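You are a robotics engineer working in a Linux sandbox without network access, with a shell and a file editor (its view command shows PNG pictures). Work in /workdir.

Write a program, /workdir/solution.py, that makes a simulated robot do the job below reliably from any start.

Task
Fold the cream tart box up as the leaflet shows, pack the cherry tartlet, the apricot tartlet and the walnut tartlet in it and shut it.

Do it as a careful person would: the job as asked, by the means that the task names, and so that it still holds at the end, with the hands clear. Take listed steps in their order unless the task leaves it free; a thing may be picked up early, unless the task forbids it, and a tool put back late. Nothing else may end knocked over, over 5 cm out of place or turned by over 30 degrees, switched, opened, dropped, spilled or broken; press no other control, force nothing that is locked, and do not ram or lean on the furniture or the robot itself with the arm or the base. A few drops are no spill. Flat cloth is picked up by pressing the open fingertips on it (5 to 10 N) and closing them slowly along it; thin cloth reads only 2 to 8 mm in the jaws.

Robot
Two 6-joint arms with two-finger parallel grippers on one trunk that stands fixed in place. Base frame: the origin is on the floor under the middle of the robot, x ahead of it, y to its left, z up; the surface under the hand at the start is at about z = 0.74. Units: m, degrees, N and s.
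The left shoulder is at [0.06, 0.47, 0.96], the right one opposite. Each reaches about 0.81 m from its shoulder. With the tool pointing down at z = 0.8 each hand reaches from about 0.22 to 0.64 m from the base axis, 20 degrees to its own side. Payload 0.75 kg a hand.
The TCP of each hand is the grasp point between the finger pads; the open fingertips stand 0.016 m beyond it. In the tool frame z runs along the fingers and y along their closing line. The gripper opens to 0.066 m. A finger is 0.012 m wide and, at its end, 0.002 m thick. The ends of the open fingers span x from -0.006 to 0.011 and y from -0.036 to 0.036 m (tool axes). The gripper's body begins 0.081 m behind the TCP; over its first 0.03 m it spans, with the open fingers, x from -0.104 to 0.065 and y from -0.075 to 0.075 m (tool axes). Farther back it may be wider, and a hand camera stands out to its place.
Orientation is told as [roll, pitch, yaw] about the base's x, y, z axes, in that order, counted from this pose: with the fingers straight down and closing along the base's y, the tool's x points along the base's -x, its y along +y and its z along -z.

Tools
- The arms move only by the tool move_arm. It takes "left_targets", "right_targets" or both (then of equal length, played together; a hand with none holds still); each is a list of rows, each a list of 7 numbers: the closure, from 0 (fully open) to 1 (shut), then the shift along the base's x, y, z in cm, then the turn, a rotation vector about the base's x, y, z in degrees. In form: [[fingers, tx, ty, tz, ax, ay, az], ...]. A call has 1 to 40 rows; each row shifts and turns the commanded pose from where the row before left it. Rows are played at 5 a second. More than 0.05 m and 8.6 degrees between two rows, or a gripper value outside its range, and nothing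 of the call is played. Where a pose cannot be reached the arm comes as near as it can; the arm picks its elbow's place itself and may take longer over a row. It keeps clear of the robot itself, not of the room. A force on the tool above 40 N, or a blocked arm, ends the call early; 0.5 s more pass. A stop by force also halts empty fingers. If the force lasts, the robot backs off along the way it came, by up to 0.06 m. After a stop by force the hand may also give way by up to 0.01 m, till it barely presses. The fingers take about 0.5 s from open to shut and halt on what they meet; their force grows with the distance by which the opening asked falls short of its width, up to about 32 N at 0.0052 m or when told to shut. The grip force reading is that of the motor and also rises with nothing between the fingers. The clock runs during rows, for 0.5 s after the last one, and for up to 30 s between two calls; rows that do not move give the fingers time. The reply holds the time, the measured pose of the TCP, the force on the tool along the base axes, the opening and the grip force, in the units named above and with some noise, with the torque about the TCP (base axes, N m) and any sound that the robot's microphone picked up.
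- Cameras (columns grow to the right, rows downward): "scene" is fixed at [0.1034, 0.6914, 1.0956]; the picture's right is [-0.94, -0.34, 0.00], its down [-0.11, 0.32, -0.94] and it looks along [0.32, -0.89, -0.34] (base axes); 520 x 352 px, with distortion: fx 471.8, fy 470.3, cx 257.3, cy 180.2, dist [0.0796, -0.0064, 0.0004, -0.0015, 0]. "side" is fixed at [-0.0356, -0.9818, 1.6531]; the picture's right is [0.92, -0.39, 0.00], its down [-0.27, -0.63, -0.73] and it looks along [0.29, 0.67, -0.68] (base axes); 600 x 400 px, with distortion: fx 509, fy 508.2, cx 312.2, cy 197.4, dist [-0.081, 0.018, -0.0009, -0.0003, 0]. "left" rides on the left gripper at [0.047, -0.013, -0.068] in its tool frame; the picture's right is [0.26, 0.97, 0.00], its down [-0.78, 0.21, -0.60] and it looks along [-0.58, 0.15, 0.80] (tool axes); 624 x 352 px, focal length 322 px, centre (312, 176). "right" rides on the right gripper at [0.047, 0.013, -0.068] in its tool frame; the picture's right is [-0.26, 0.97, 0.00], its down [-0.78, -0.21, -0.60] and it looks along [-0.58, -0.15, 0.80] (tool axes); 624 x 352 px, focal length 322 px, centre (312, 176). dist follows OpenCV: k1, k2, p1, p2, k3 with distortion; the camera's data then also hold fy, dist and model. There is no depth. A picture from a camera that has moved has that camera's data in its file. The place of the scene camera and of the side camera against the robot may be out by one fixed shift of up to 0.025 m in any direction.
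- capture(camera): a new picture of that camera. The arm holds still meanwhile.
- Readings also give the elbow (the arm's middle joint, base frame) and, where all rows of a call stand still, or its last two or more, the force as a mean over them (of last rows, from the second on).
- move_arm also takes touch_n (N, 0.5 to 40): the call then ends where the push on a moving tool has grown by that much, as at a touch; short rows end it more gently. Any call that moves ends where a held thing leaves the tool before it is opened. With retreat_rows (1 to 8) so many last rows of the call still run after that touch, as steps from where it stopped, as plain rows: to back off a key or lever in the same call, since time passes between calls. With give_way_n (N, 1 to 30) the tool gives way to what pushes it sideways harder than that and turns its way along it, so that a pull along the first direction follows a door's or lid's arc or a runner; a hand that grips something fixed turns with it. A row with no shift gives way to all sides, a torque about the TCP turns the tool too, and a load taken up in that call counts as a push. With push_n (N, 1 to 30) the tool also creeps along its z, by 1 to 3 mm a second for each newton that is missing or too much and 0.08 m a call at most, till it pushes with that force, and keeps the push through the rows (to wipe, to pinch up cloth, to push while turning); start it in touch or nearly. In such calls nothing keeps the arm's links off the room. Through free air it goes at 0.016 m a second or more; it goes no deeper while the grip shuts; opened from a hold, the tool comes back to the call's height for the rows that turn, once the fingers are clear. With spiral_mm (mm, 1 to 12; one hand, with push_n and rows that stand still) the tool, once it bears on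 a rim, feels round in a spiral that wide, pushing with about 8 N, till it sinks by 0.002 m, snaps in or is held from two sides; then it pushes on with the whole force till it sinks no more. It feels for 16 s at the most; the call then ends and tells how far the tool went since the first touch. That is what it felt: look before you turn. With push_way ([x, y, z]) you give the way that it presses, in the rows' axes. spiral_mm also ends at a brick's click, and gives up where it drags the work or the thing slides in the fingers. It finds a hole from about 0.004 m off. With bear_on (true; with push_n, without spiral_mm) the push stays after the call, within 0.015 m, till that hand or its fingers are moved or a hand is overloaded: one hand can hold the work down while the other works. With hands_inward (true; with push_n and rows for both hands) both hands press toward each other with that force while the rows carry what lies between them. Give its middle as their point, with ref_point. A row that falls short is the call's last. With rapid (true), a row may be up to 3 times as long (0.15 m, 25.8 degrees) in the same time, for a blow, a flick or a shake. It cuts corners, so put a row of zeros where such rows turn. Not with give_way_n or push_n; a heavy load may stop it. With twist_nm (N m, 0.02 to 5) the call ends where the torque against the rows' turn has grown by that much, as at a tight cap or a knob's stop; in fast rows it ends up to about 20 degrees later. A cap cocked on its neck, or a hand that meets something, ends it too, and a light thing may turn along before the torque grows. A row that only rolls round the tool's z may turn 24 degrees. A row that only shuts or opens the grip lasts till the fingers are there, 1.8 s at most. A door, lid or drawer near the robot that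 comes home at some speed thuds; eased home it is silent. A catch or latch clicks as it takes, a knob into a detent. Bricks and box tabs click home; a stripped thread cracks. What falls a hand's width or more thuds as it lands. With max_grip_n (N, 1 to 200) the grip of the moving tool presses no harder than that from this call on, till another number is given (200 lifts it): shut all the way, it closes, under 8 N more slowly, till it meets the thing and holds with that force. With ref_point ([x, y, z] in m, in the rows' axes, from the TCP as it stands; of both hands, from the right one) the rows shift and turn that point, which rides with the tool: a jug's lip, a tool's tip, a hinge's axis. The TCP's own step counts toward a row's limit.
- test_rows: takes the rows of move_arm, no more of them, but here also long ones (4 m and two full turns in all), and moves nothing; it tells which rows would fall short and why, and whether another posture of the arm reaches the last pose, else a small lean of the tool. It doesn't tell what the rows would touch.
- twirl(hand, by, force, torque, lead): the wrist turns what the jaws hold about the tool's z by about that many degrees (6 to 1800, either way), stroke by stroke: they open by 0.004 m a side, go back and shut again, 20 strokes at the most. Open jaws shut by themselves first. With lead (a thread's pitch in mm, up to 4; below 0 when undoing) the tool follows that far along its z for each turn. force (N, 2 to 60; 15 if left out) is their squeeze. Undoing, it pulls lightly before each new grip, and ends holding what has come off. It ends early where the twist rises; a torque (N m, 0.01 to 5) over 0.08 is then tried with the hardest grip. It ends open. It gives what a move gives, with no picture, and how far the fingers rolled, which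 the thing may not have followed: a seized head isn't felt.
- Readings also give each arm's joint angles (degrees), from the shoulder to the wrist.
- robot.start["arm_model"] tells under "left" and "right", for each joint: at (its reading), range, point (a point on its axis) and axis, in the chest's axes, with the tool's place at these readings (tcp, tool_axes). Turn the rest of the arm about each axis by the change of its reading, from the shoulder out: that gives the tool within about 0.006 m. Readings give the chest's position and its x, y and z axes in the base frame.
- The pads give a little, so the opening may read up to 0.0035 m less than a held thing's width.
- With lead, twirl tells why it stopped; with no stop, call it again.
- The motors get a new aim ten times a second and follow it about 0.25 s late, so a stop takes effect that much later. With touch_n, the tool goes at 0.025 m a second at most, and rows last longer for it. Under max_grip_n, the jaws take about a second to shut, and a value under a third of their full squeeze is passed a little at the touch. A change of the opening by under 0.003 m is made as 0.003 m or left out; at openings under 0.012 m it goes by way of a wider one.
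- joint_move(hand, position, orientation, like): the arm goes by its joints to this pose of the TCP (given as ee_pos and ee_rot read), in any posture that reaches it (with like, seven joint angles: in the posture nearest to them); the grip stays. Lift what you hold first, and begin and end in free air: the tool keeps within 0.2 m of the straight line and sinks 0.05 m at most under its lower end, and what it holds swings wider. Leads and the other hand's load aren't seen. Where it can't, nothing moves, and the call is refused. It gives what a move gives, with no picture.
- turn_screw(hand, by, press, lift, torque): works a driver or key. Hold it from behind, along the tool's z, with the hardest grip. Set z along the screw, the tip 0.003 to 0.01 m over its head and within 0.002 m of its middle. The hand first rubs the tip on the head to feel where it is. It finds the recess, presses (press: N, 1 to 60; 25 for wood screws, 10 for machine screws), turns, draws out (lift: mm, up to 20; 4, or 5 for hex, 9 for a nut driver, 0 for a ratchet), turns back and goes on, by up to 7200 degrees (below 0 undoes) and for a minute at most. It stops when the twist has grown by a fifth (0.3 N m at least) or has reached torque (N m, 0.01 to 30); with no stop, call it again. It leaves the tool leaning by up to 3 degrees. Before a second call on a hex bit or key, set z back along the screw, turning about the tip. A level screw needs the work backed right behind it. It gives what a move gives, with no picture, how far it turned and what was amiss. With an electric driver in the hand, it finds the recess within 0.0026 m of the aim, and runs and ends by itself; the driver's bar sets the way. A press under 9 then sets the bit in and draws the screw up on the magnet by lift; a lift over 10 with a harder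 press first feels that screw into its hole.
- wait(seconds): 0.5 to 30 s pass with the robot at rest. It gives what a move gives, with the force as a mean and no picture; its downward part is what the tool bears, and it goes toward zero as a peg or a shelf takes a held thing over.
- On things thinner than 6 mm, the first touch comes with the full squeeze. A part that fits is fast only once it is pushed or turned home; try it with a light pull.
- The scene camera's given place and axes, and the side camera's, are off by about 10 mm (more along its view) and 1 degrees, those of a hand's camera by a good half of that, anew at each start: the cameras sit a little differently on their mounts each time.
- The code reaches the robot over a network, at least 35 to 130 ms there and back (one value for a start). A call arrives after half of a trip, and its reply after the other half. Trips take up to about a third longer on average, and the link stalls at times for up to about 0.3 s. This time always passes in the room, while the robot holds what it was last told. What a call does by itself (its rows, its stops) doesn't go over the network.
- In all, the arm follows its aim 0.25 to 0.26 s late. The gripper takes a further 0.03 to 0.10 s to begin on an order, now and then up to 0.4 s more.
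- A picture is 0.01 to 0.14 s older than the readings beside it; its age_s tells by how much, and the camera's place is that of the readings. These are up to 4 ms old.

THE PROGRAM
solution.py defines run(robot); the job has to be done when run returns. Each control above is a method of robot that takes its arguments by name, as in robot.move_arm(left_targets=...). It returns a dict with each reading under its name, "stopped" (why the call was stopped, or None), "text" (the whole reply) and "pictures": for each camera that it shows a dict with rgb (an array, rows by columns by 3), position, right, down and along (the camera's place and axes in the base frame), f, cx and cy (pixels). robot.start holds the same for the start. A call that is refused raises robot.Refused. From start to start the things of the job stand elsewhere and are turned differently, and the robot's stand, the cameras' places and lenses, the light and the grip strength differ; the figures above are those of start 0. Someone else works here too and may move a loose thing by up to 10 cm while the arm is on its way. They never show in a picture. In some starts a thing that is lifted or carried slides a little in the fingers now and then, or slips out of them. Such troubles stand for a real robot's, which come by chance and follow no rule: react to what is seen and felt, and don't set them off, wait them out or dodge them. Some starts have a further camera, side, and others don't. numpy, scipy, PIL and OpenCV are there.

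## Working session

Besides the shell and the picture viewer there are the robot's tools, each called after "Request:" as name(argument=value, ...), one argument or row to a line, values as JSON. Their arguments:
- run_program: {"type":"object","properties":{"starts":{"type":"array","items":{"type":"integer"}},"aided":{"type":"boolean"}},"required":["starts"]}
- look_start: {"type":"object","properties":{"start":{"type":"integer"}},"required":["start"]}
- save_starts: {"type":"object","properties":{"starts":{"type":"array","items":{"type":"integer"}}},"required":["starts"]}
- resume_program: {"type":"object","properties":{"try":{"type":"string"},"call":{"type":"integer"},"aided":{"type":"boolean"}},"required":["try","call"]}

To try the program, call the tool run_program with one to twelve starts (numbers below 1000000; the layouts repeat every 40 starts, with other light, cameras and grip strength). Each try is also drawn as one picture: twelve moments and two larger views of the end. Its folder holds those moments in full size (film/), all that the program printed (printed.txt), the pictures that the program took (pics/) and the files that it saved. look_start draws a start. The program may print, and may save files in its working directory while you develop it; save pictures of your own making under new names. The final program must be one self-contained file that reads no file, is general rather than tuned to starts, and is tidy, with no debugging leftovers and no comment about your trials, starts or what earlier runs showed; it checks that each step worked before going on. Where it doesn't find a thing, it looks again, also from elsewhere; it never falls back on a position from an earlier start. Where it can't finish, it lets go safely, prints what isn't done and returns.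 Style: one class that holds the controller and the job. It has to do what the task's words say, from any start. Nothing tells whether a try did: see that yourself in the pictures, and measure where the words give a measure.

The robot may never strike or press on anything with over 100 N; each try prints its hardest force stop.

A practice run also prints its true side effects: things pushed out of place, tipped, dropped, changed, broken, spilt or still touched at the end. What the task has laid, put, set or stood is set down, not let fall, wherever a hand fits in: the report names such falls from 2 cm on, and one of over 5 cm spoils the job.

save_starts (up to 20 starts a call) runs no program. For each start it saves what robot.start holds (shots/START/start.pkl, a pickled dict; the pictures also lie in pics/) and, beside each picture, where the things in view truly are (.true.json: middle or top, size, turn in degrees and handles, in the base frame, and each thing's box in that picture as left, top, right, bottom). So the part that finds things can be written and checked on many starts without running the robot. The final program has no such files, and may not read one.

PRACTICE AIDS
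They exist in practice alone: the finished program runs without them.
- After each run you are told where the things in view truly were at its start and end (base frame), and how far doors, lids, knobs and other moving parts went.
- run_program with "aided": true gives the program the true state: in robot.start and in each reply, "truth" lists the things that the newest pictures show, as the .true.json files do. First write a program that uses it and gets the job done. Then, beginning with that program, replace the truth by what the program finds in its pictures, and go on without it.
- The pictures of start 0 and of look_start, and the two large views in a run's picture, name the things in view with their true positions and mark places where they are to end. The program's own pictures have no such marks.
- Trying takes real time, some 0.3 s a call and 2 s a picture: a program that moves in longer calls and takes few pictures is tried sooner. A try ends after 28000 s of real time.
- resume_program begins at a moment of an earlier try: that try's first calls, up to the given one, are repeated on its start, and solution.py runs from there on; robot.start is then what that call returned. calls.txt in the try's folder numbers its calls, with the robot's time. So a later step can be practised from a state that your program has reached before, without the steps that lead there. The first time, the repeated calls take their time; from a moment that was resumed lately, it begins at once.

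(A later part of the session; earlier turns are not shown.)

```bash
cd /workdir && sed -n 1,520p solution.py
```

```text
"""Fold the cream tart box as its leaflet shows, pack the three tartlets in it and shut it.

The hand cameras keep one estimate up to date: where the box lies, how far each crease is bent, and how far
each arm's readings are out. Every fold is planned from that estimate, overbent because card springs back,
and looked at again before the next one begins.
"""
import re
from contextlib import suppress
from types import SimpleNamespace

import cv2
import numpy as np
from scipy.spatial.transform import Rotation

LEFT, RIGHT = HANDS = ('left', 'right')
X, Y, Z = np.eye(3)
MM = 0.001
TABLE = 0.740
CARD = 0.003
SET = 0.59                               # the share of a held bend that the card keeps
STARTED, EAR_IN = 12, 78                 # degrees at which a side can be gripped, and an ear is in
DOUBLED = 0.0095                         # the jaws shut to less than this on the rolled front wall
PINCH_AT = {'far': -114, 'near': 112}    # mm along a side where it is started off the table
BEND_AT = {'far': -50, 'near': 20}       # and where it is gripped to be bent
SPOTS = (36, -18, 3), (-44, -22, 3), (-4, 37, 3)    # for the tartlets, mm from the middle of the base
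TRIES = 5

JOINTS = [0, 1, 3, 4, 5, 6]              # the third joint reading is a fixed dummy
OPEN = 0.066
TIP = np.array([0.0045, 0.0, 0.016])     # midway between the fingertips, tool axes
HAND = 0.216                             # from the wrist to the fingertips
STRETCHED, REACH = 0.606, 0.58           # from the shoulder to the wrist: at most, and with ease
TRUNK = 0.205                            # the box's walls keep beyond this x
KEEP_OUT = (0.755, 0.785, 0.84), (0.28, 0.25, 0.215)    # and at these heights the TCP keeps beyond these x

# How far a joint trails its command: friction (rad), and the parts that grow with the
# gravity torque of one kilogram at the hand (rad per N m); then its stiffness (N m per rad).
FRICTION = np.radians([0.275, 0.06, 0.55, 0.14, 0.177, 0.366])
LOAD_FRICTION = np.radians([0, 0.149, 0, 0, 0, 0])
SAG = np.radians([0, 0.276, 0.139, 0.8, 0.175, 0])
STIFFNESS = np.array([65.0, 265.0, 227.0, 25.0, 45.0, 10.0])

# The estimate: the box's x, y and yaw; 14 crease angles; for each arm six joint errors, a shift of its base
# and one of its tool; and the shift and turn by which the camera is out in one picture alone.
BOX, CREASES, JITTER = slice(0, 3), slice(3, 17), slice(41, 47)
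ARM = {LEFT: slice(17, 29), RIGHT: slice(29, 41)}
ARM_SPREAD = np.array([0.015, 0.008, 0.008, 0.05, 0.035, 0.04] + [0.004] * 3 + [0.001] * 3)
ARM_DRIFT = np.array([0.0002] * 3 + [0.0008] * 3 + [0.0003] * 3 + [0.0] * 3)
JITTER_SPREAD = np.array([0.0006] * 3 + [0.003] * 3)
SURE = 2.9                               # a crease known less well than by so many degrees is searched for

CELL = 0.002                             # the table as a grid
GRID = np.dstack(np.meshgrid(np.arange(0.1, 0.8, CELL), np.arange(-0.7, 0.6, CELL), indexing='ij'))


def unit(vector):
    vector = np.asarray(vector, float)
    return vector / np.maximum(np.linalg.norm(vector, axis=-1, keepdims=True), 1e-12)


def polar(radius, degrees):
    return radius * np.array([np.cos(np.radians(degrees)), np.sin(np.radians(degrees))])


def from_vector(vector):
    return Rotation.from_rotvec(vector).as_matrix()


def to_vector(matrix):
    return Rotation.from_matrix(matrix).as_rotvec()


def turn(axis, degrees):
    return from_vector(np.radians(degrees) * unit(axis))


def tool_axes(roll_pitch_yaw):
    """The tool's axes (columns) for an orientation as the robot tells it."""
    return Rotation.from_euler('xyz', roll_pitch_yaw, degrees=True).as_matrix() @ np.diag([-1.0, 1.0, -1.0])


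def hand_axes(back, facing):
    """Tool axes, given the way from the fingertips to the wrist and the side that the hand camera sees."""
    z = -unit(back)
    x = -unit(facing - z * (z @ facing))
    return np.column_stack([x, np.cross(z, x), z])


def pose(tip, axes, gap=None, force=(0, 0, 0), rows=1):
    """A pose of the fingertips, with the opening to ask for, the force to exert and the fewest rows to take."""
    return SimpleNamespace(tip=np.array(tip, float), axes=axes, gap=gap, force=np.array(force, float), rows=rows)


def shifted(start, shift=0.0, rows=1, force=(0, 0, 0), gap=None):
    return pose(start.tip + shift, start.axes, start.gap if gap is None else gap, force, rows)


def lattice(*ranges):
    """All combinations of the values, one to a row."""
    return np.stack(np.meshgrid(*ranges, indexing='ij'), -1).reshape(-1, len(ranges))


def either_way(reach, step):
    return step * np.arange(-round(reach / step), round(reach / step) + 1)


def project(camera, points):
    local = (points - camera.place) @ camera.axes
    return camera.centre + camera.focal * local[..., :2] / np.maximum(local[..., 2:], 1e-3)


def sample(image, pixels):
    """The image's values at a table of pixels, with NaN outside it."""
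    return cv2.remap(image, np.clip(pixels, -9, 9999).astype(np.float32), None, cv2.INTER_LINEAR, borderValue=np.nan)


def make_panels():
    """The blank in mm: u points away from the robot, v toward the front wall.

    Each panel has its parent, a point of its crease, its way outward from there, and its convex outline."""
    def mirrored(*half):
        return [*half, *[(-u, v) for u, v in half[::-1]]]

    def sided(sign, *outline):
        return [(sign * u, v) for u, v in outline[::sign]]

    panels = {
        'base': (None, (0, 0), (0, 0), mirrored((97.5, -91.6), (97.5, 91.6))),
        'front wall': ('base', (0, 91.6), (0, 1), mirrored((97.7, 91.6), (97.7, 141.6))),
        'wall top': ('front wall', (0, 141.6), (0, 1), mirrored((94.2, 141.6), (94.0, 148.5))),
        'inner wall': ('wall top', (0, 148.5), (0, 1), mirrored((94.0, 148.5), (92.2, 194.9))),
        'back wall': ('base', (0, -91.6), (0, -1), mirrored((97.5, -141.6), (97.5, -91.6))),
        'lid': ('back wall', (0, -141.6), (0, -1), mirrored((93.3, -314), (93.3, -141.6))),
        'flap': ('lid', (0, -314), (0, -1), mirrored((77, -356.7), (88, -314)))}
    for side, sign in (('far', 1), ('near', -1)):
        panels[side + ' side'] = ('base', (sign * 97.5, 0), (sign, 0), sided(
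            sign, (97.5, -88.4), (147.9, -88.4), (147.9, 88.4), (97.5, 88.4)))
        panels[side + ' front ear'] = (side + ' side', (sign * 97.5, 88.2), (0, 1), sided(
            sign, (99.8, 88.2), (146, 88.2), (146, 128.5), (136, 147), (99.8, 147)))
        panels[side + ' back ear'] = (side + ' side', (sign * 97.5, -88.2), (0, -1), sided(
            sign, (100, -145.9), (135.5, -145.9), (146, -126.5), (146, -88.2), (100, -88.2)))
        panels[side + ' wing'] = ('lid', (sign * 93, -141.6), (sign, 0), sided(
            sign, (93, -307.8), (135, -291.5), (135, -193), (122.6, -170.6), (111.5, -157.5), (101, -149.7),
            (93, -148)))
    return {name: SimpleNamespace(parent=parent, crease=np.array([*crease, 1.5]) * MM, out=np.array([*out, 0.0]),
                                  outline=np.array(outline) * MM, number=number, index=2 + number)
            for number, (name, (parent, crease, out, outline)) in enumerate(panels.items())}


def make_slabs():
    """The blank as convex slabs (panels, tabs and slots) for casting rays, and points along the slabs' edges."""
    shapes = [(panel.number, panel.outline, True) for panel in PANELS.values()]
    corners = np.array([(1, -1), (1, 1), (-1, 1), (-1, -1)])
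    for sign in (1, -1):
        shapes.append((PANELS['inner wall'].number, ((sign * 54.5, 196.4) + corners * (17, 1.5)) * MM, True))
        shapes.append((PANELS['base'].number, ((sign * 53.2, 84.65) + corners * (17.7, 1.95)) * MM, False))
    planes, points = [], []
    for owner, outline, card in shapes:
        top = CARD if card else 1.02 * CARD
        sides = [(*Z, top, card), (*-Z, 0, card)]
        for start, end in zip(outline, np.roll(outline, -1, 0)):
            along, length = unit(end - start), np.linalg.norm(end - start)
            out = np.array([along[1], -along[0]])
            joined = any(cv2.pointPolygonTest(np.float32(other / MM), tuple((start + end) / 2 / MM + out), True) > 0
                         for _, other, _ in shapes)
            sides.append((*out, 0, out @ start, card and joined))
            count = int(length / 0.007)
            points += [(*(start + (k + 0.5) / count * (end - start)), z, *along, 0, owner, joined and card)
                       for k in range(count) for z in (0, top)]
        planes.append(sides + sides[:1] * (9 - len(sides)))
    planes, points = np.array(planes), np.array(points)
    return (SimpleNamespace(owner=[shape[0] for shape in shapes], normal=planes[..., :3], offset=planes[..., 3],
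                            card=planes[..., 4] > 0),
            SimpleNamespace(point=points[:, :3], along=points[:, 3:6], owner=points[:, 6].astype(int),
                            crease=points[:, 7] > 0))


def make_chains():
    """For each panel, the panels whose creases move it."""
    chains = np.eye(len(PANELS), dtype=bool)
    for panel in PANELS.values():
        if panel.parent:
            chains[panel.number] |= chains[PANELS[panel.parent].number]
    return chains


def make_finger_edges():
    """Points on the outline of the open fingers as their camera sees it, and the outline's way there (tool axes)."""
    points, ways = [], []
    for sign in (-1, 1):
        corners = np.array([(15.3, 48.7, -14), (9.1, 36, 16), (9.1, 33, 16), (-0.4, 33, 16.1), (-13.1, 36.5, -18.9)])
        corners = corners * (MM, sign * MM, MM)
        for start, count in ((0, 16), (2, 8), (3, 16)):
            way = corners[start + 1] - corners[start]
            points += [corners[start] + share * way for share in np.linspace(1 / count, 1 - 1 / count, count)]
            ways += [sign * unit(way)] * count
    return SimpleNamespace(point=np.array(points), along=np.array(ways))


PANELS = make_panels()
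SLABS, EDGES = make_slabs()
CHAINS = make_chains()
FINGER_EDGES = make_finger_edges()


class Packer:
    """Controller and job."""

    def __init__(self, robot):
        self.robot, self.last = robot, robot.start
        self.state, spread = np.zeros(JITTER.stop), np.zeros(JITTER.stop)
        spread[CREASES], spread[ARM[LEFT]], spread[ARM[RIGHT]] = 0.002, ARM_SPREAD, ARM_SPREAD
        self.doubt = np.diag(spread ** 2)
        self.arms, self.mounts, self.card_tint = {}, {}, {}
        self.view = self.clearance = self.table_edge = None
        self.heard, self.packed, self.worked = '', [], set()
        self.cramped = self.retrying = False
        for hand in HANDS:
            self.make_arm(hand)

    # ------------------------------------------------------------------ arms

    def make_arm(self, hand):
        model = self.robot.start['arm_model'][hand]
        chest = np.array(self.last['chest position'])
        arm = SimpleNamespace(
            at=np.radians(model['at'])[JOINTS], limits=np.radians(model['range'])[JOINTS],
            points=np.array(model['point'])[JOINTS] + chest, axes=unit(np.array(model['axis'])[JOINTS]),
            tcp=np.array(model['tcp']) + chest, tool=from_vector(to_vector(np.array(model['tool_axes']).T)),
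            closure=0.0, aim=None, going=np.zeros(6))
        arm.cross = np.cross(np.eye(3)[None], arm.axes[:, None])
        self.arms[hand] = arm
        self.anchor(hand)

    def forward(self, hand, q):
        """TCP, tool axes, Jacobian and joint places at these joint angles."""
        arm = self.arms[hand]
        angle = (q - arm.at)[:, None, None]
        steps = np.eye(3) + np.sin(angle) * arm.cross + (1 - np.cos(angle)) * arm.cross @ arm.cross
        rotation, shift = np.eye(3), np.zeros(3)
        places, axes = np.zeros((6, 3)), np.zeros((6, 3))
        for j in range(6):
            places[j], axes[j] = rotation @ arm.points[j] + shift, rotation @ arm.axes[j]
            rotation = rotation @ steps[j]
            shift = places[j] - rotation @ arm.points[j]
        tcp = rotation @ arm.tcp + shift
        return tcp, rotation @ arm.tool, np.vstack([np.cross(axes, tcp - places).T, axes.T]), places

    def inverse(self, hand, tcp, axes, q):
        """Joint angles near q for a pose, or None."""
        limits = self.arms[hand].limits
        weight = np.array([1, 1, 1, 0.2, 0.2, 0.2])
        for _ in range(30):
            at, at_axes, jacobian, _ = self.forward(hand, q)
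            error = np.r_[tcp - at, to_vector(axes @ at_axes.T)] * weight
            if np.linalg.norm(error) < 2e-5:
                return q
            jacobian = jacobian * weight[:, None]
            step = np.linalg.solve(jacobian.T @ jacobian + 1e-6 * np.eye(6), jacobian.T @ error)
            q = np.clip(q + step * min(1.0, 0.5 / np.abs(step).max()), limits[:, 0] + 0.05, limits[:, 1] - 0.05)
        return None

    def read_pose(self, hand):
        return np.array(self.last[hand + '_ee_pos']), tool_axes(self.last[hand + '_ee_rot'])

    def joints(self, hand):
        return np.radians(self.last[hand + '_joint angles'])[JOINTS]

    def gap(self, hand):
        return self.last[hand + '_finger_gap']

    def true_pose(self, hand, q=None, errors=None):
        """Where the fingertips truly are at these joint readings, and the tool's axes."""
        errors = self.state[ARM[hand]] if errors is None else errors
        tcp, axes, _, _ = self.forward(hand, (self.joints(hand) if q is None else q) + errors[:6])
        return tcp + errors[6:9] + axes @ (errors[9:12] + TIP), axes

    def joints_for(self, hand, tip, axes, q):
        """The joint readings that truly put the fingertips at a pose, or None."""
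        errors = self.state[ARM[hand]]
        q = self.inverse(hand, tip - errors[6:9] - axes @ (errors[9:12] + TIP), axes, q + errors[:6])
        return None if q is None else q - errors[:6]

    def lead(self, hand, q, going, force=None):
        """How far the joints must be commanded beyond q, going in these directions and exerting this force."""
        tcp, axes, jacobian, places = self.forward(hand, q)
        gravity = 9.81 * np.cross(jacobian[3:].T, tcp - 0.12 * axes[:, 2] - places)[:, 2]
        lead = SAG * gravity + (FRICTION + LOAD_FRICTION * np.abs(gravity)) * going
        if force is not None:
            lead = lead + jacobian.T @ np.r_[force, np.cross(axes @ TIP, force)] / STIFFNESS
        return lead

    def anchor(self, hand):
        """Take the commanded pose to be the one that holds the arm where it is."""
        arm, q = self.arms[hand], self.joints(hand)
        arm.command = self.forward(hand, q + self.lead(hand, q, 0))[:2]
        arm.doubt = np.diag([0.004] * 3 + [0.006] * 3) ** 2

    def learn_command(self, hand, moved):
        """After a move through free air, the joints that moved tell where the command really lies."""
        arm, q = self.arms[hand], self.joints(hand)
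        tcp, axes, jacobian, _ = self.forward(hand, q + self.lead(hand, q, arm.going))
        to_joints = np.linalg.pinv(jacobian, 1e-3)[moved]
        surprise = to_joints @ np.r_[tcp - arm.command[0], to_vector(axes @ arm.command[1].T)]
        arm.doubt = arm.doubt + np.diag([0.0005] * 3 + [0.0008] * 3) ** 2
        noise = to_joints @ np.diag([0.0006] * 3 + [0.002] * 3) ** 2 @ to_joints.T + 0.0012 ** 2 * np.eye(len(surprise))
        gain = arm.doubt @ to_joints.T @ np.linalg.inv(to_joints @ arm.doubt @ to_joints.T + noise)
        fix = gain @ surprise
        arm.doubt = arm.doubt - gain @ to_joints @ arm.doubt
        arm.command = arm.command[0] + fix[:3], from_vector(fix[3:]) @ arm.command[1]

    def call(self, name, **arguments):
        reply = getattr(self.robot, name)(**arguments)
        if 'clock' in reply:
            self.last = reply
        self.heard += reply.get('heard') or ''
        return reply

    def plan(self, hand, way, step):
        """The commanded poses, row by row, for a way of poses, with the lead that the soft joints need."""
        arm = self.arms[hand]
        q = self.joints(hand)
        before = self.here(hand)
        closure, going = arm.closure, arm.going.copy()
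        commands, travel, trailing = [], np.zeros(6), np.zeros(6)
        for goal in way:
            swing = to_vector(goal.axes @ before.axes.T)
            count = max(goal.rows, int(np.ceil(max(np.linalg.norm(goal.tip - before.tip) / step,
                                                   np.linalg.norm(swing) / min(4 * step, 0.11)))))
            closure = closure if goal.gap is None else float(np.clip(1 - goal.gap / OPEN, 0, 1))
            for share in np.arange(1, count + 1) / count:
                q_next = self.joints_for(hand, before.tip + share * (goal.tip - before.tip),
                                         from_vector(share * swing) @ before.axes, q)
                if q_next is None:
                    raise RuntimeError('the %s arm cannot reach there' % hand)
                change = q_next - q
                moving = np.abs(change) > np.radians(0.03)
                travel = np.where(moving & (change * going <= 0), -trailing, travel) + np.abs(change)
                trailing = 0.5 * trailing + np.abs(change)
                going = np.where(moving, np.sign(change), going)
                q = q_next
                force = before.force + share * (goal.force - before.force)
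                commands.append((*self.forward(hand, q + self.lead(hand, q, going, force))[:2], closure))
            before = goal
        return SimpleNamespace(commands=commands, going=going, aim=before, moved=travel > np.radians(0.5))

    def send(self, queue, options):
        """Play as much of a queue of commands (for each row, a command for each hand) as one call takes.

        Returns the reply and how many of the commands were played."""
        rows, done = {hand: [] for hand in queue[0]}, []
        for number, commands in enumerate(queue):
            steps = {hand: np.r_[100 * (tcp - self.arms[hand].command[0]),
                                 np.degrees(to_vector(axes @ self.arms[hand].command[1].T))]
                     for hand, (tcp, axes, _) in commands.items()}
            parts = 1 + int(max(max(np.linalg.norm(step[:3]) / 4.9, np.linalg.norm(step[3:]) / 8.5)
                                for step in steps.values()))
            if len(done) + parts > 40:
                break
            done += [number] * parts
            for hand, (tcp, axes, closure) in commands.items():
                rows[hand] += [[closure, *(steps[hand] / parts).tolist()]] * parts
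                self.arms[hand].command, self.arms[hand].closure = (tcp, axes), closure
        reply = self.call('move_arm', **{hand + '_targets': rows[hand] for hand in rows}, **options)
        row = re.search(r'row (\d+)', reply['stopped'] or '')
        return reply, done[min(int(row[1]), len(done)) - 1] if row else done[-1] + 1

    def move(self, ways, step=0.03, hold=0, free=False, **options):
        """Play a way for one hand or for both. `free`: it ends in free air."""
        plans = {hand: self.plan(hand, way, step) for hand, way in ways.items()}
        length = max(len(plan.commands) for plan in plans.values()) + hold
        queue = [{hand: plan.commands[min(row, len(plan.commands) - 1)] for hand, plan in plans.items()}
                 for row in range(length)]
        resting = [hand for hand in HANDS if hand not in plans]
        harmless = ['left the tool'] + ['(%s hand)' % hand for hand in resting]
        while queue:
            reply, played = self.send(queue, options)
            queue, stop = queue[played:], reply['stopped']
            if stop:
                self.recover(resting)
            if 'out of reach' in reply['text'] or (stop and not any(words in stop for words in harmless)):
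                for hand in plans:
                    self.arms[hand].aim = None
                    if not stop:
                        self.anchor(hand)
                raise RuntimeError(stop or 'an arm fell short')
        for hand, plan in plans.items():
            self.arms[hand].going, self.arms[hand].aim = plan.going, plan.aim
            if np.linalg.norm(self.true_pose(hand)[0] - plan.aim.tip) > 0.025:
                raise RuntimeError('the %s hand is held up' % hand)
            if free and plan.moved.any():
                self.learn_command(hand, plan.moved)

    def recover(self, resting):
        """A stop sets both hands' commands to where the hands are. Give the resting ones theirs back."""
        wanted = {hand: (*self.arms[hand].command, self.arms[hand].closure) for hand in resting}
        for hand in HANDS:
            self.anchor(hand)
        if wanted and self.send([wanted] * 2, {})[0]['stopped']:
            self.recover([])

    def settle(self, hand, within=0.0012):
        """Trim the hand onto its aim, in free air."""
        aim = self.arms[hand].aim
        for _ in range(3):
            if aim is None or np.linalg.norm(self.true_pose(hand)[0] - aim.tip) < within:
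                break
            self.move({hand: [pose(aim.tip, aim.axes, rows=1)]}, hold=1, free=True)

    # ------------------------------------------------------------------ the box's shape

    def frames(self, state=None):
        """For each panel, the rotation and the shift that carry it from the flat blank to where it is."""
        state = self.state if state is None else state
        axes = np.cross([panel.out for panel in PANELS.values()], Z)
        axes[0] = Z
        rotations = from_vector(axes * state[2:CREASES.stop, None])
        shifts = np.tile([*state[:2], TABLE], (len(PANELS), 1))
        for panel in list(PANELS.values())[1:]:
            parent, bend = PANELS[panel.parent].number, rotations[panel.number]
            shifts[panel.number] = shifts[parent] + rotations[parent] @ (panel.crease - bend @ panel.crease)
            rotations[panel.number] = rotations[parent] @ bend
        return rotations, shifts

    def angle(self, name):
        return np.degrees(self.state[PANELS[name].index])

    def spread(self, name):
        return np.degrees(np.sqrt(self.doubt[PANELS[name].index, PANELS[name].index]))

    def expect(self, name, degrees, spread):
        """Take a crease to be bent about so far, till a picture tells better."""
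        index = PANELS[name].index
        self.doubt[index], self.doubt[:, index] = 0, 0
        self.state[index], self.doubt[index, index] = np.radians(degrees), np.radians(spread) ** 2
        if spread > SURE:
            self.worked.add(name)

    def loosen(self):
        """Allow for the creases that this step has worked on being bent quite otherwise than was meant."""
        for name in self.worked:
            self.expect(name, self.angle(name), max(self.spread(name), 0.25 * self.angle(name), 12))

    def touched(self):
        """Allow for the box having slid a little."""
        self.doubt[BOX, BOX] += np.diag([0.008, 0.008, 0.05]) ** 2

    def box_axes(self):
        return from_vector(self.state[2] * Z)

    def box_point(self, u=0, v=0, z=0):
        """A point in mm from the middle of the box's base, with z from the table."""
        return np.r_[self.state[:2], TABLE] + self.box_axes() @ np.array([u, v, z]) * MM

    def box_points(self, frames=None):
        """Points along the edges of all panels."""
        rotations, shifts = (part[EDGES.owner] for part in frames or self.frames())
        return np.einsum('nij,nj->ni', rotations, EDGES.point) + shifts

    def crease(self, name, along=0.0, facing=Y):
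        """A panel's crease, at so many mm along it from its point. `facing` (blank axes) tells which way is along."""
        panel = PANELS[name]
        rotation, shift = (part[PANELS[panel.parent].number] for part in self.frames())
        return SimpleNamespace(point=shift + rotation @ (panel.crease + facing * along * MM), along=rotation @ facing,
                               out=rotation @ panel.out, plane=rotation @ np.column_stack([panel.out, Z]))

    @staticmethod
    def astride(crease, place, lean, width=0, finger=0, gap=None, force=(0, 0), rows=3):
        """A pose with the jaws across a crease, leaning inward by `lean`.

        `place` (mm outward and up from the crease) is that of the outer (1) or inner (-1) fingertip or of
        the point between them (0) when the jaws stand `width` apart."""
        tip = crease.point + crease.plane @ (place - finger * polar(width / 2, lean)) * MM
        axes = hand_axes(crease.plane @ polar(1, 90 + lean), crease.along)
        return pose(tip, axes, (width if gap is None else gap) * MM, crease.plane @ force, rows)

    @staticmethod
    def cast(frames, origin, rays):
        """How many ray lengths away each ray meets the box, and whether it meets a cream face there."""
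        rotations, shifts = (part[SLABS.owner] for part in frames)
        normals = np.einsum('sij,skj->ski', rotations, SLABS.normal)
        room = SLABS.offset + np.einsum('ski,si->sk', normals, shifts - origin)
        slope = (rays @ normals.reshape(-1, 3).T).reshape(-1, *room.shape) + 1e-12
        reach = room / slope
        enter = np.where(slope < 0, reach, -np.inf)
        first = enter.max(2)
        first[(first < 0) | (first > np.where(slope > 0, reach, np.inf).min(2))] = np.inf
        ray, slab = np.arange(len(rays)), first.argmin(1)
        return first[ray, slab], np.isfinite(first[ray, slab]) & SLABS.card[slab, enter[ray, slab].argmax(1)]

    # ------------------------------------------------------------------ seeing

    @staticmethod
    def in_picture(camera, points, along):
        """Edge points as pixels, with the edge's normal there and the pixels it moves by for each metre (`pull`)."""
        local = (points - camera.place) @ camera.axes
        sheet = np.cross(local, along @ camera.axes)
        sheet /= np.maximum(np.linalg.norm(sheet[:, :2], axis=1, keepdims=True), 1e-12)
        return SimpleNamespace(point=points, pixel=project(camera, points), normal=sheet[:, :2],
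                               pull=sheet @ camera.axes.T * camera.focal / np.maximum(local[:, 2:], 1e-3))

    @staticmethod
    def find_steps(image, edges, reach):
        """How many pixels along each edge's normal the image falls most steeply, and by how much it falls."""
        offsets = either_way(min(np.max(reach), 40) + 2, 0.5)
        values = sample(image, edges.pixel[:, None] + offsets[:, None] * edges.normal[:, None])
        fall, offsets = np.nan_to_num(values[:, :-4] - values[:, 4:]), offsets[3:-3]
        before, here, after = fall[:, :-2], fall[:, 1:-1], fall[:, 2:]
        peaks = here * (here >= before) * (here >= after)
        best = np.arange(len(fall)), np.argmax(peaks * np.maximum(1 - (offsets / reach[:, None]) ** 2 / 1.5, 0), 1)
        between = (before - after)[best] / np.minimum((before - 2 * here + after)[best], -1e-6)
        return offsets[best[1]] + 0.25 * np.clip(between, -1, 1), peaks[best] * (np.abs(offsets[best[1]]) <= reach)

    def fit_mount(self, hand, picture):
        """Find how the camera sits on the hand from where its picture shows the open fingers."""
        tcp, axes = self.read_pose(hand)
        given = axes.T @ np.column_stack([picture['right'], picture['down'], picture['along']])
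        mount = SimpleNamespace(place=axes.T @ (picture['position'] - tcp), axes=from_vector(to_vector(given)),
                                focal=picture['f'], centre=np.array([picture['cx'], picture['cy']]))
        dark = -np.sqrt(picture['rgb'].astype(np.float32).mean(2))
```

```bash
cd /workdir && sed -n 520,1010p solution.py
```

```text
        dark = -np.sqrt(picture['rgb'].astype(np.float32).mean(2))
        smooth = cv2.GaussianBlur(dark, (0, 0), 1.2)
        normal = self.in_picture(mount, FINGER_EDGES.point, FINGER_EDGES.along).normal
        error = np.zeros(6)
        for reach, step, width in ((15, 1.5, 4), (2, 0.5, 2)):
            trials = error[:3] + lattice(*[either_way(reach, step) * MM] * 3)
            pixels = project(mount, FINGER_EDGES.point - trials[:, None])
            fall = sample(smooth, pixels - width * normal) - sample(smooth, pixels + width * normal)
            error[:3] = trials[np.argmax(np.nansum(np.clip(fall, -1, 2.5), 1))]
        mount.place = mount.place + error[:3]
        prior = np.diag([140.0] * 3 + [100.0] * 3) ** 2
        for reach in (4, 4, 3, 2, 2, 1.5, 1.5, 1.5):
            edges = self.in_picture(mount, FINGER_EDGES.point, FINGER_EDGES.along)
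            offset, fall = self.find_steps(dark, edges, np.full(len(normal), reach))
            slopes = -np.c_[edges.pull, np.cross(edges.point - mount.place, edges.pull)]
            weighted = slopes.T * np.clip((fall - 0.7) / 1.5, 0, 1) ** 2 / np.hypot(1, offset / 0.3)
            change = np.linalg.solve(weighted @ slopes + prior, weighted @ offset - prior @ error)
            error += change
            mount.place, mount.axes = mount.place + change[:3], from_vector(change[3:]) @ mount.axes
        fingers = np.zeros(dark.shape, np.uint8)
        for sign in (-1, 1):
            corners = [(x, sign * (33 + y), 16 - up) for up in (0, 62)
                       for x in (-0.4 - 0.4 * up, 9.1 + 0.25 * up) for y in (0.08 * up, 3 + 0.45 * up)]
            cv2.fillConvexPoly(fingers, cv2.convexHull(np.int32(project(mount, np.array(corners) * MM))), 1)
        mount.fingers = cv2.dilate(fingers, np.ones((7, 7), np.uint8))
        self.mounts[hand] = mount

    def camera(self, view, state):
        """The camera that took a view, according to an estimate."""
        mount = self.mounts[view.hand]
        tip, axes = self.true_pose(view.hand, view.joints, state[ARM[view.hand]])
        axes = from_vector(state[JITTER][3:]) @ axes
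        return SimpleNamespace(place=tip + state[JITTER][:3] + axes @ (mount.place - TIP), axes=axes @ mount.axes,
                               focal=mount.focal, centre=mount.centre)

    def photograph(self, hand):
        """A picture by an open hand: `cream` is high on card, `tint` holds warmth and brightness; NaN on the robot."""
        picture = self.call('capture', camera=hand)['pictures'][hand]
        if hand not in self.mounts:
            self.fit_mount(hand, picture)
        view = SimpleNamespace(hand=hand, joints=self.joints(hand), state=self.state.copy())
        camera, hidden = self.camera(view, self.state), self.mounts[hand].fingers.copy()
        other = LEFT if hand == RIGHT else RIGHT
        tip, axes = self.true_pose(other)
        elbow, _, wrist = self.forward(other, self.joints(other))[3][2:5]
        half = self.gap(other) / 2 / MM
        balls = [(tip + axes @ (x, sign * y, -up) * MM, radius * MM) for sign in (-1, 1) for x, y, up, radius in (
            (0, half, 5, 12), (0, half + 6, 28, 20), (0, half + 12, 62, 30), (0, 45, 115, 42), (-65, 0, 130, 42))]
        balls += [(wrist + share * (end - wrist), 0.05) for end in (elbow, (tip + wrist) / 2)
                  for share in np.linspace(0, 1, 7)]
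        for middle, radius in balls:
            depth = (middle - camera.place) @ camera.axes[:, 2]
            if depth > 0.5 * np.linalg.norm(middle - camera.place):
                size = camera.focal * radius * np.linalg.norm(middle - camera.place) / depth ** 2
                cv2.circle(hidden, np.int32(project(camera, middle)).tolist(), int(size), 1, -1)
        logs = np.log(cv2.GaussianBlur(picture['rgb'].astype(np.float32), (0, 0), 0.7) + 6)
        logs[hidden > 0] = np.nan
        red, green, blue = logs.transpose(2, 0, 1)
        view.cream, view.tint = 3.5 * (green - red) + blue - 0.75 * green, (red - blue, green.copy())
        return view

    def outline(self, view, state, panels):
        """The points of these panels' edges where the view should show card on one side and none on the other."""
        frames, camera = self.frames(state), self.camera(view, state)
        ways = np.einsum('nij,nj->ni', frames[0][EDGES.owner], EDGES.along)
        edges = self.in_picture(camera, self.box_points(frames), ways)
        beside = edges.pixel[:, None] + np.array([[-3], [3]]) * edges.normal[:, None]
        scale = np.linalg.norm(edges.pull, axis=1)
        chosen = np.flatnonzero(panels[EDGES.owner] & np.isfinite(sample(view.cream, beside)).all(1) & (scale < 1e4))
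        rays, across = edges.point[chosen] - camera.place, 1.2 * edges.pull[chosen] / scale[chosen, None] ** 2
        reach, card = self.cast(frames, camera.place, np.vstack([rays, rays - across, rays + across]))
        card = card.reshape(3, -1).astype(int)
        sign = (card[1] - card[2]) * (reach[:len(rays)] > 0.998)
        chosen, sign = chosen[sign != 0], sign[sign != 0, None]
        return SimpleNamespace(point=edges.point[chosen], pixel=edges.pixel[chosen], normal=sign * edges.normal[chosen],
                               pull=sign * edges.pull[chosen], scale=scale[chosen], owner=EDGES.owner[chosen],
                               crease=EDGES.crease[chosen], count=len(chosen), camera=camera, frames=frames)

    def slide_to_fit(self, view, state, panels, reach, swing, step):
        """The estimate with the box shifted and turned to where its outline fits the view best."""
        edges = self.outline(view, state, panels)
        if edges.count < 10:
            return state
        some = slice(None, None, 1 + edges.count // 200)
        middle, across = np.r_[state[:2], TABLE], 0.8 * step * unit(edges.pull[some])
        shifts = lattice(either_way(reach, step), either_way(reach, step), [0])
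        yaws, scores = either_way(np.radians(swing), step / 0.17), []
        for yaw in yaws:
            inside, outside = (sample(view.cream, project(
                edges.camera, (edges.point[some] + side * across - middle) @ from_vector(yaw * Z).T
                + middle + shifts[:, None])) for side in (-1, 1))
            scores.append(np.nansum(np.clip((inside - outside) / 0.45, -1, 1), 1)
                          - 3 * (shifts ** 2).sum(1) / reach ** 2 - 3 * (yaw / yaws[-1]) ** 2)
        yaw, shift = np.unravel_index(np.argmax(scores), (len(yaws), len(shifts)))
        state = state.copy()
        state[BOX] += [*shifts[shift, :2], yaws[yaw]]
        return state

    def bend_to_fit(self, view, state, doubt, panel, panels):
        """The best fit of these panels to the view, of those with one crease bent to each angle that looks likely."""
        spread, moved = np.sqrt(doubt[panel.index, panel.index]), panels & CHAINS[:, panel.number]
        length = np.max((EDGES.point[moved[EDGES.owner]] - panel.crease) @ panel.out)
        lowest = 0 if panel.parent == 'base' else -0.3
        angles = np.unique(np.maximum(self.state[panel.index] + either_way(2.5 * spread, 0.0018 / length), lowest))
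        trials = np.tile(state, (len(angles), 1))
        trials[:, panel.index] = angles
        scores = -0.5 * ((angles - self.state[panel.index]) / spread) ** 2
        for number, trial in enumerate(trials):
            edges = self.outline(view, trial, moved)
            if edges.count:
                fall = self.find_steps(view.cream, edges, np.maximum(0.0015 * edges.scale, 1.2))[1]
                scores[number] += np.sum(np.clip(fall / 0.25, 0, 1) - 0.45)
        fits = []
        while len(fits) < 4 and np.isfinite(scores.max()):
            best = scores.argmax()
            scores[max(best - 2, 0):best + 3] = -np.inf
            fits.append(self.refine(view, trials[best], doubt, panels, (3.5, 2.5, 1.5)))
        return max(fits, key=lambda fit: fit.score)

    def slopes(self, view, state, edges):
        """How many pixels each edge point moves by for each unit of each figure of the estimate."""
        def turning(middle):
            return np.cross(edges.point - middle, edges.pull)

        slopes = np.zeros((edges.count, len(state)))
        slopes[:, :2] = edges.pull[:, :2]
        for panel in PANELS.values():
            rotation, shift = (part[panel.number] for part in edges.frames)
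            axis = rotation @ np.cross(panel.out, Z) if panel.parent else Z
            moved = CHAINS[edges.owner, panel.number]
            slopes[:, panel.index] = moved * (turning(shift + rotation @ panel.crease) @ axis)
        tcp, axes, jacobian, _ = self.forward(view.hand, view.joints + state[ARM[view.hand]][:6])
        slopes[:, JITTER] = -np.c_[edges.pull, turning(tcp + axes @ TIP)]
        slopes[:, ARM[view.hand]] = -np.c_[np.c_[edges.pull, turning(tcp)] @ jacobian, edges.pull, edges.pull @ axes]
        return slopes

    def refine(self, view, state, doubt, panels, reaches):
        """Kalman update of the estimate by the edges found within ever smaller reaches (mm) of a first guess."""
        fit = SimpleNamespace(state=state, doubt=doubt, found=np.zeros(len(PANELS)), sought=np.zeros(len(PANELS)))
        for reach in reaches:
            edges = self.outline(view, fit.state, panels)
            if edges.count < 5:
                break
            window = np.maximum(reach * MM * edges.scale, 2.0)
            offset, fall = self.find_steps(view.cream, edges, window)
            slopes = self.slopes(view, fit.state, edges)
            noise = np.hypot(1.0, np.where(edges.crease, 0.0016, 0.0008) * edges.scale)
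            trust, miss = np.clip((fall - 0.1) / 0.15, 0, 1) / noise ** 2, 0 * offset
            for _ in range(4):
                weighted = slopes.T * trust / (1 + (miss / (0.3 * window)) ** 2)
                fit.doubt = np.linalg.solve(np.eye(len(state)) + doubt @ weighted @ slopes, doubt)
                state = self.state + fit.doubt @ weighted @ (offset + slopes @ (fit.state - self.state))
                miss = offset - slopes @ (state - fit.state)
            fit.state = state
            fit.found = np.bincount(edges.owner, (fall > 0.12) & (np.abs(miss) < 0.75 * window), len(PANELS))
            fit.sought = np.bincount(edges.owner, minlength=len(PANELS))
        fit.share = fit.found.sum() / max(fit.sought.sum(), 1)
        change = fit.state - self.state
        fit.score = fit.found.sum() - 0.6 * fit.sought.sum() - 0.25 * change @ np.linalg.solve(doubt, change)
        return fit

    def match(self, view, reach=0.0):
        """Fit the estimate to a view. With `reach`, the box may lie that far from where it is thought to."""
        state, doubt = self.state, self.doubt.copy()
        spread = np.sqrt(np.diag(doubt))
        unsure = np.r_[False, spread[CREASES] > np.radians(SURE)]
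        sure = ~CHAINS[:, unsure].any(1)
        if reach:
            doubt[BOX, BOX] += np.diag([reach, reach, 0.5]) ** 2
            for share in (1, 0.25):
                state = self.slide_to_fit(view, state, sure, share * reach, share * 40, 0.011)
        if spread[ARM[view.hand]][3:6].max() > 0.02:
            reaches = (24, 18, 12, 8, 5, 3, 2)
        else:
            state, reaches = self.slide_to_fit(view, state, sure, 0.021, 7, 0.003), (4, 3, 2)
        fit = self.refine(view, state, doubt, sure, reaches)
        for panel in PANELS.values():
            if unsure[panel.number]:
                unsure[panel.number] = False
                fit = self.bend_to_fit(view, fit.state, doubt, panel, ~CHAINS[:, unsure].any(1))
        fit = self.refine(view, fit.state, doubt, ~unsure, (3, 2, 1.5))
        for panel in list(PANELS.values())[1:]:
            moved = CHAINS[:, panel.number]
            if fit.share > 0.5 and fit.found[moved].sum() < 0.85 * fit.sought[moved].sum() - 4:
                wider = doubt.copy()
                wider[panel.index, panel.index] += np.radians(12) ** 2
                other = self.bend_to_fit(view, fit.state, wider, panel, ~unsure)
                if min(other.score - fit.score, other.found.sum() - fit.found.sum()) > 4:
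                    fit, doubt = other, wider
        return fit

    def look(self, hand, reach=0.0):
        """Update the estimate by a new picture, and tell whether the picture agreed with it."""
        self.state[JITTER], self.doubt[JITTER], self.doubt[:, JITTER] = 0, 0, 0
        view = self.view = self.photograph(hand)
        self.doubt[JITTER, JITTER] = np.diag(JITTER_SPREAD ** 2)
        self.doubt[ARM[hand], ARM[hand]] += np.diag(ARM_DRIFT ** 2)
        fit = self.match(view)
        if reach and fit.share < 0.85:
            fit = max(fit, self.match(view, reach), key=lambda one: one.score)
        view.fit = fit
        jumped = np.linalg.norm((fit.state - self.state)[:2]) > 0.012
        lenient = not reach and (self.retrying or any(arm.closure > 0.9 for arm in self.arms.values()))
        fewest = 50 if reach and (jumped or fit.share < 0.9) else 12
        if fit.share < (0.4 if lenient else 0.6) or fit.found.sum() < fewest:
            return not reach and fit.sought.sum() < 20
        self.state, self.doubt, view.state = fit.state, (fit.doubt + fit.doubt.T) / 2, fit.state.copy()
        return True

    def from_above(self, view, height):
        """A view's `tint` on the table's grid, for things of this height."""
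        camera = self.camera(view, np.r_[self.state[:JITTER.start], view.state[JITTER]])
        cells = np.dstack([GRID, np.full(GRID.shape[:2], TABLE + height)])
        steep = unit(camera.place - cells)[..., 2] > 0.6
        return np.where(steep, [sample(image, project(camera, cells)) for image in view.tint], np.nan)

    def blank_cells(self, *states):
        """The cells that the flat blank covers by any of these estimates."""
        cells = np.zeros(GRID.shape[:2], np.uint8)
        for state in states:
            for panel in PANELS.values():
                corners = panel.outline @ from_vector(state[2] * Z)[:2, :2].T + state[:2]
                cv2.fillConvexPoly(cells, np.int32((corners - GRID[0, 0]) / CELL)[:, ::-1].copy(), 1)
        return cells

    def map_table(self, views):
        """Find the table's near edge, and how far each cell is from anything that is neither wood nor the blank."""
        maps = [self.from_above(view, 0.003) for view in views]
        blanks = [self.blank_cells(view.state, self.state) for view in views]
        for hand in HANDS:
            card = np.hstack([one[:, blank > 0] for one, blank, view in zip(maps, blanks, views) if view.hand == hand])
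            self.card_tint[hand] = np.nanmedian(card, 1)[:, None, None]
        warmth, light = np.stack([one - self.card_tint[view.hand] for one, view in zip(maps, views)], 1)
        wood = (warmth > 0.05) & (warmth < 0.75) & (light > -0.85)
        seen = np.isfinite(warmth) & [cv2.dilate(blank, np.ones((7, 7))) == 0 for blank in blanks]
        pairs = seen[:, 6:] & seen[:, :-6]
        steps = pairs & (sum(np.abs(tint[:, 6:] - tint[:, :-6]) for tint in (warmth, light)) > 0.3)
        lines = GRID[:-6, 0, 0][2 * steps.sum((0, 2)) > np.maximum(pairs.sum((0, 2)), 60)]
        self.table_edge = lines[lines < 0.31].max(initial=0.18)
        taken = (2 * (wood & seen).sum(0) < seen.sum(0)) & (GRID[..., 0] > self.table_edge + 0.012)
        taken = cv2.morphologyEx(np.uint8(taken), cv2.MORPH_OPEN, np.ones((4, 4)))
        for contour in cv2.findContours(taken, cv2.RETR_EXTERNAL, cv2.CHAIN_APPROX_SIMPLE)[0]:
            patch = cv2.drawContours(0 * taken, [contour], -1, 1, -1)
            sharp = np.sum(patch[3:-3] * steps.any(0)) > 0.04 * patch.sum()    # unlike glare
            taken[patch > 0] = sharp and patch.sum() > 180
        taken = cv2.morphologyEx(taken, cv2.MORPH_CLOSE, np.ones((25, 25)))
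        self.clearance = CELL * (cv2.distanceTransform(1 - taken, cv2.DIST_L2, 5)
                                 - cv2.distanceTransform(taken, cv2.DIST_L2, 5))

    def tartlets_in_view(self):
        """The middles of the golden discs of a tartlet's size that the last picture shows."""
        golden = (self.from_above(self.view, 0.017) - self.card_tint[self.view.hand])[0]
        seen, golden = np.float32(np.isfinite(golden)), np.float32(np.clip(np.nan_to_num(golden), 0, 0.8))
        radius = np.hypot(*np.meshgrid(*[either_way(0.036, CELL)] * 2))

        def mean(inner, outer):
            ring = np.float32((radius >= inner) & (radius < outer))
            area = cv2.filter2D(seen, -1, ring, borderType=cv2.BORDER_CONSTANT)
            total = cv2.filter2D(golden, -1, ring, borderType=cv2.BORDER_CONSTANT)
            return np.where(area > 0.6 * ring.sum(), total / np.maximum(area, 1), np.nan)

        crust = mean(0.015, 0.026)
        score = np.nan_to_num(np.where(crust > 0.5, crust - mean(0.026, 0.035), 0))
        found = []
        while score.max() > 0.25:
            middle = GRID[np.unravel_index(score.argmax(), score.shape)]
            score[np.linalg.norm(GRID - middle, axis=2) < 0.042] = 0
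            found.append(np.r_[middle, TABLE + 0.005])
        return found

    # ------------------------------------------------------------------ moves

    def go(self, hand, *way, **options):
        self.move({hand: way}, **options)

    def here(self, hand):
        return self.arms[hand].aim or pose(*self.true_pose(hand))

    def pause(self, seconds):
        self.call('wait', seconds=seconds)

    def within_reach(self, hand, goal):
        """The pose, drawn toward the shoulder if the arm is too short for it."""
        wrist = goal.tip - HAND * goal.axes[:, 2] - self.arms[hand].points[1]
        excess = np.linalg.norm(wrist[:2]) - np.sqrt((REACH + 0.01) ** 2 - wrist[2] ** 2)
        return shifted(goal, -max(excess, 0) * unit(wrist * (1, 1, 0)), goal.rows)

    def travel(self, hand, goal, height=0.12):
        """Go to a pose in free air by way of a safe height."""
        start, level = self.here(hand), TABLE + height
        way = [pose([*start.tip[:2], level], start.axes)] if start.tip[2] < level else []
        over = pose([*goal.tip[:2], max(level, goal.tip[2])], goal.axes, goal.gap)
        way += self.unwound(hand, way[-1] if way else start, over) + [shifted(goal)] * 2
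        self.go(hand, *[self.within_reach(hand, step) for step in way], free=True)

    def unwound(self, hand, start, goal):
        """Poses on a straight line that roll the wrist the way round that its range allows."""
        shoulder, ends = self.arms[hand].points[1], []
        for end in (start, goal):
            wrist = end.tip - HAND * end.axes[:, 2]
            heading = np.arctan2(wrist[1] - shoulder[1], wrist[0] - shoulder[0])
            tilt = Rotation.align_vectors([end.axes[:, 2]], [-Z])[0]
            level = tilt.inv().as_matrix() @ end.axes
            roll = (np.arctan2(-level[1, 0], -level[0, 0]) - heading + np.pi) % (2 * np.pi) - np.pi
            ends.append(np.r_[end.tip, tilt.as_rotvec(), heading + roll])
        return [pose(now[:3], from_vector(now[3:6]) @ tool_axes([0, 0, np.degrees(now[6])]), goal.gap)
                for now in np.linspace(*ends, 5)[1:]]

    def park(self, hand):
        side = 1 if hand == LEFT else -1
        goal = pose([0.3, 0.3 * side, 1.03], tool_axes([0, 0, -35 * side]), OPEN)
        if np.linalg.norm(self.here(hand).tip - goal.tip) > 0.02 or self.gap(hand) < 0.06:
            self.travel(hand, goal, self.headroom())

    def headroom(self):
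        """A height over the table at which the hands pass over the box."""
        return max(self.box_points()[:, 2].max() - TABLE, 0.04) + 0.05

    def look_at(self, hand, target, facing, height, aside=0.1, reach=0.13):
        """Look at a point from so far above it and back from it, as near to that as the arm reaches."""
        shoulder = self.arms[hand].points[1]
        wrist = target + (height + HAND) * Z - aside * facing - shoulder
        wrist[:2] = unit(wrist[:2]) * np.clip(np.linalg.norm(wrist[:2]), 0.2, np.sqrt(0.55 ** 2 - wrist[2] ** 2))
        axes = hand_axes(shoulder + wrist - target, facing) @ turn(Y, 15)
        self.travel(hand, pose(shoulder + wrist + HAND * axes[:, 2], axes, OPEN), self.headroom())
        return self.look(hand, reach)

    def survey(self, hand, *names, v=0):
        """Find the box and the angles of these creases, from more places than one if need be."""
        ahead = -Y if hand == LEFT else Y
        places = ((ahead, 0.28, 0.12), (X, 0.3, 0.1), (unit(ahead + X), 0.25, 0.2), (unit(ahead - X), 0.33, 0.05))
        found = False
        for reach in (0.13, 0.25):
            for facing, height, aside in places:
                found |= self.look_at(hand, self.box_point(0, v), facing, max(height, self.headroom()), aside, reach)
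                if found and all(self.spread(name) < SURE for name in names):
                    return
            if found:
                return
            self.loosen()
        raise RuntimeError('the box is not to be seen')

    def aim(self, hand, target, shift, height=None):
        """Go near the pose that `target` gives, look at the box from there, and return the pose as it then is."""
        planned = target()
        self.travel(hand, shifted(planned, shift, gap=OPEN), height or self.headroom())
        if not self.look(hand) or np.linalg.norm(target().tip - planned.tip) > 0.025:
            raise RuntimeError('the box is not as it was')
        return target()

    def come_down(self, hand, goal, last=0.010):
        """Sink to just above a pose and trim the hand's place there."""
        self.go(hand, shifted(goal, (last + 0.02) * Z), shifted(goal, last * Z, 3), hold=1, free=True)
        self.settle(hand, 0.002)

    def grip_card(self, hand, goal, force=25):
        """Shut the jaws on the faces of a panel."""
        self.go(hand, shifted(goal, rows=3, gap=0.0005), hold=2, max_grip_n=force)
        self.check_card(hand)

    def check_card(self, hand):
        if not 0.0008 < self.gap(hand) < 0.011:
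            raise RuntimeError('the %s hand holds no card' % hand)

    def let_go(self, hand, gap=0.03, rise=0.04):
        here = self.here(hand)
        self.go(hand, shifted(here, rows=4, gap=gap), shifted(here, -rise * here.axes[:, 2], 2, gap=gap), free=True)
        self.touched()

    def lift_off(self, hand, rise=0.05):
        here = self.here(hand)
        self.go(hand, shifted(here, rows=2), shifted(here, 0.008 * Z, 2), shifted(here, rise * Z, 2), free=True)
        self.touched()

    def pressing(self, hand, u, v, lean):
        """The shut fingers on the flat card, leaning toward the hand's own side."""
        axes, side = self.box_axes(), 1 if hand == LEFT else -1
        return pose(self.box_point(u, v, 3 + 2 * np.sin(np.radians(lean))),
                    hand_axes(axes @ np.r_[0, polar(1, 90 - side * lean)], axes[:, 0]), 0.0)

    def hold_down(self, hand, u, v, lean, press=15, height=None):
        goal = self.aim(hand, lambda: self.pressing(hand, u, v, lean), 0.085 * Z, height)
        self.go(hand, shifted(goal, 0.08 * Z, 3), max_grip_n=200)
        self.come_down(hand, goal)
        self.go(hand, shifted(goal, rows=2), shifted(goal, rows=2, force=-press * Z))

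    def withdraw(self):
        """Open both hands and draw them back along their fingers, clear of the box."""
        for hand in HANDS:
            self.arms[hand].aim = None
            here = self.here(hand)
            if here.tip[2] < TABLE + self.headroom():
                gap = min(self.gap(hand) + 0.016, OPEN)
                away = self.within_reach(hand, shifted(here, 0.01 * Z - 0.05 * here.axes[:, 2], 4))
                with suppress(RuntimeError):
                    self.go(hand, shifted(here, rows=4, gap=gap), away, max_grip_n=200)
        for hand in HANDS:
            with suppress(RuntimeError):
                self.park(hand)
        self.touched()

    # ------------------------------------------------------------------ placing the box

    def strain(self, hand, tcps, wrists):
        """How far poses are from being easy for an arm: in reach, off the trunk, and off the joints' limits."""
        ways = wrists - self.arms[hand].points[1]
        lengths = np.linalg.norm(ways, axis=1, keepdims=True)
        rises, crooks = np.arcsin(ways[:, 2:] / lengths), np.arccos(np.minimum(lengths / STRETCHED, 1))
        forearms = unit(ways * (1, 1, 0)) * np.cos(rises - crooks) + Z * np.sin(rises - crooks)
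        bends = np.degrees(np.arccos(np.sum(forearms * unit(tcps - wrists), 1)))
        return np.maximum([lengths[:, 0] - REACH, np.interp(tcps[:, 2], *KEEP_OUT) - tcps[:, 0],
                           (np.abs(bends - 66) - 54) * MM, (16 - np.degrees(rises + crooks)[:, 0]) * 3 * MM], 0).sum(0)

    def station(self, wanted, work, swing=12):
        """The place (x, y, yaw) nearest to the wanted one where the box is clear of other things,
        and where the hands reach and have room for these (hand, pose) pairs."""
        def placed(points):
            in_box = (np.array(points) - self.box_point()) @ self.box_axes()
            return np.einsum('kij,nj->kni', rotations, in_box) + middles[:, None]

        changes = lattice(either_way(0.1, 0.01), either_way(0.16, 0.01), np.radians(either_way(swing, 4)))
        places = np.array([*wanted[:2], np.radians(wanted[2])]) + changes
        rotations, middles = from_vector(places[:, 2:] * Z), np.c_[places[:, :2], np.full(len(places), TABLE)]
        solid = list(self.box_points()[::7])
        box = placed(solid)
        fault = 3 * np.max((TRUNK - box[..., 0]) * (np.abs(box[..., 2] - TABLE - 0.045) < 0.03), 1, initial=0)
        fault += np.maximum(self.table_edge + 0.065 - places[:, 0], 0)
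        for hand, goal in work:
            solid += [goal.tip + goal.axes @ (x, sign * y, -up) for sign in (-1, 1) for y, up in (
                (goal.gap / 2 + 0.003, 0), (goal.gap / 2 + 0.02, 0.035), (0.075, 0.097)) for x in (-0.3 * up, 0.2 * up)]
            tcps, wrists = placed([goal.tip - goal.axes @ TIP, goal.tip - HAND * goal.axes[:, 2]]).transpose(1, 0, 2)
            fault += 3 * self.strain(hand, tcps, wrists)
            if goal.tip[2] < TABLE + 0.01:
                fault += np.maximum(self.table_edge + 0.02 + goal.gap / 2 - tcps[:, 0], 0)
        cells = (placed([point for point in solid if point[2] < TABLE + 0.028])[..., :2] - GRID[0, 0]) / CELL
        fault += np.maximum(0.012 - np.fmin.reduce(sample(self.clearance, cells[..., ::-1]), 1), 0)
        best = np.argmin(25 * fault + np.linalg.norm(changes * (1, 1, 0.25), axis=1))
        self.cramped = fault[best] > 0.004
        return places[best]

    def is_at(self, place, within=0.015):
        return np.linalg.norm((place - self.state[BOX]) * (1, 1, 0.12)) < within

    def carry_box(self, hand, place):
        """Slide the box, which the hand holds by a wall, to a new place."""
        here, (tip, _) = self.here(hand), self.true_pose(hand)
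        swing, middle = from_vector((place[2] - self.state[2]) * Z), self.box_point()
        goal = pose(np.r_[place[:2], TABLE] + swing @ (here.tip - middle), swing @ here.axes, rows=3)
        self.go(hand, goal, step=0.012)
        self.state[BOX] = *(self.true_pose(hand)[0] + swing @ (middle - tip))[:2], place[2]
        self.touched()
        self.check_card(hand)

    def drag_blank(self, place):
        """Slide the flat blank over the table under the pressing fingertips."""
        def on_base():
            return pose(self.box_point(0, -60, 3), self.box_axes() @ tool_axes([0, 0, 90]), OPEN)

        start = self.aim(RIGHT, on_base, 0.1 * Z)
        self.come_down(RIGHT, start)
        self.state[BOX] = place
        end = on_base()
        force = 4 * unit(end.tip - start.tip) - 17 * Z
        self.go(RIGHT, shifted(start, 0, 2, -17 * Z), shifted(start, 0, 1, force), shifted(end, 0, 5, force),
                step=0.015)
        self.arms[RIGHT].aim.tip[:2] = self.true_pose(RIGHT)[0][:2]
        self.lift_off(RIGHT)

    def on_far_side(self):
        return self.astride(self.crease('far side', 30), polar(24, 100), -10, gap=34)

    def take_far_side(self):
        goal = self.aim(RIGHT, self.on_far_side, 0.055 * Z)
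        self.go(RIGHT, shifted(goal, 0.04 * Z), goal, hold=1, free=True)
        self.grip_card(RIGHT, goal)

    def bring_box(self, place, within=0.015):
        """Have the right hand bring the open box to a place, unless it is there."""
        for _ in range(4):
            if self.is_at(place, within):
                return
            self.park(LEFT)
            if self.angle('far side') < 60:
                self.drag_blank(place)
            else:
                self.take_far_side()
                self.carry_box(RIGHT, place)
                self.let_go(RIGHT)
            self.survey(RIGHT, v=-30)

    # ------------------------------------------------------------------ the job: sides and ears
```

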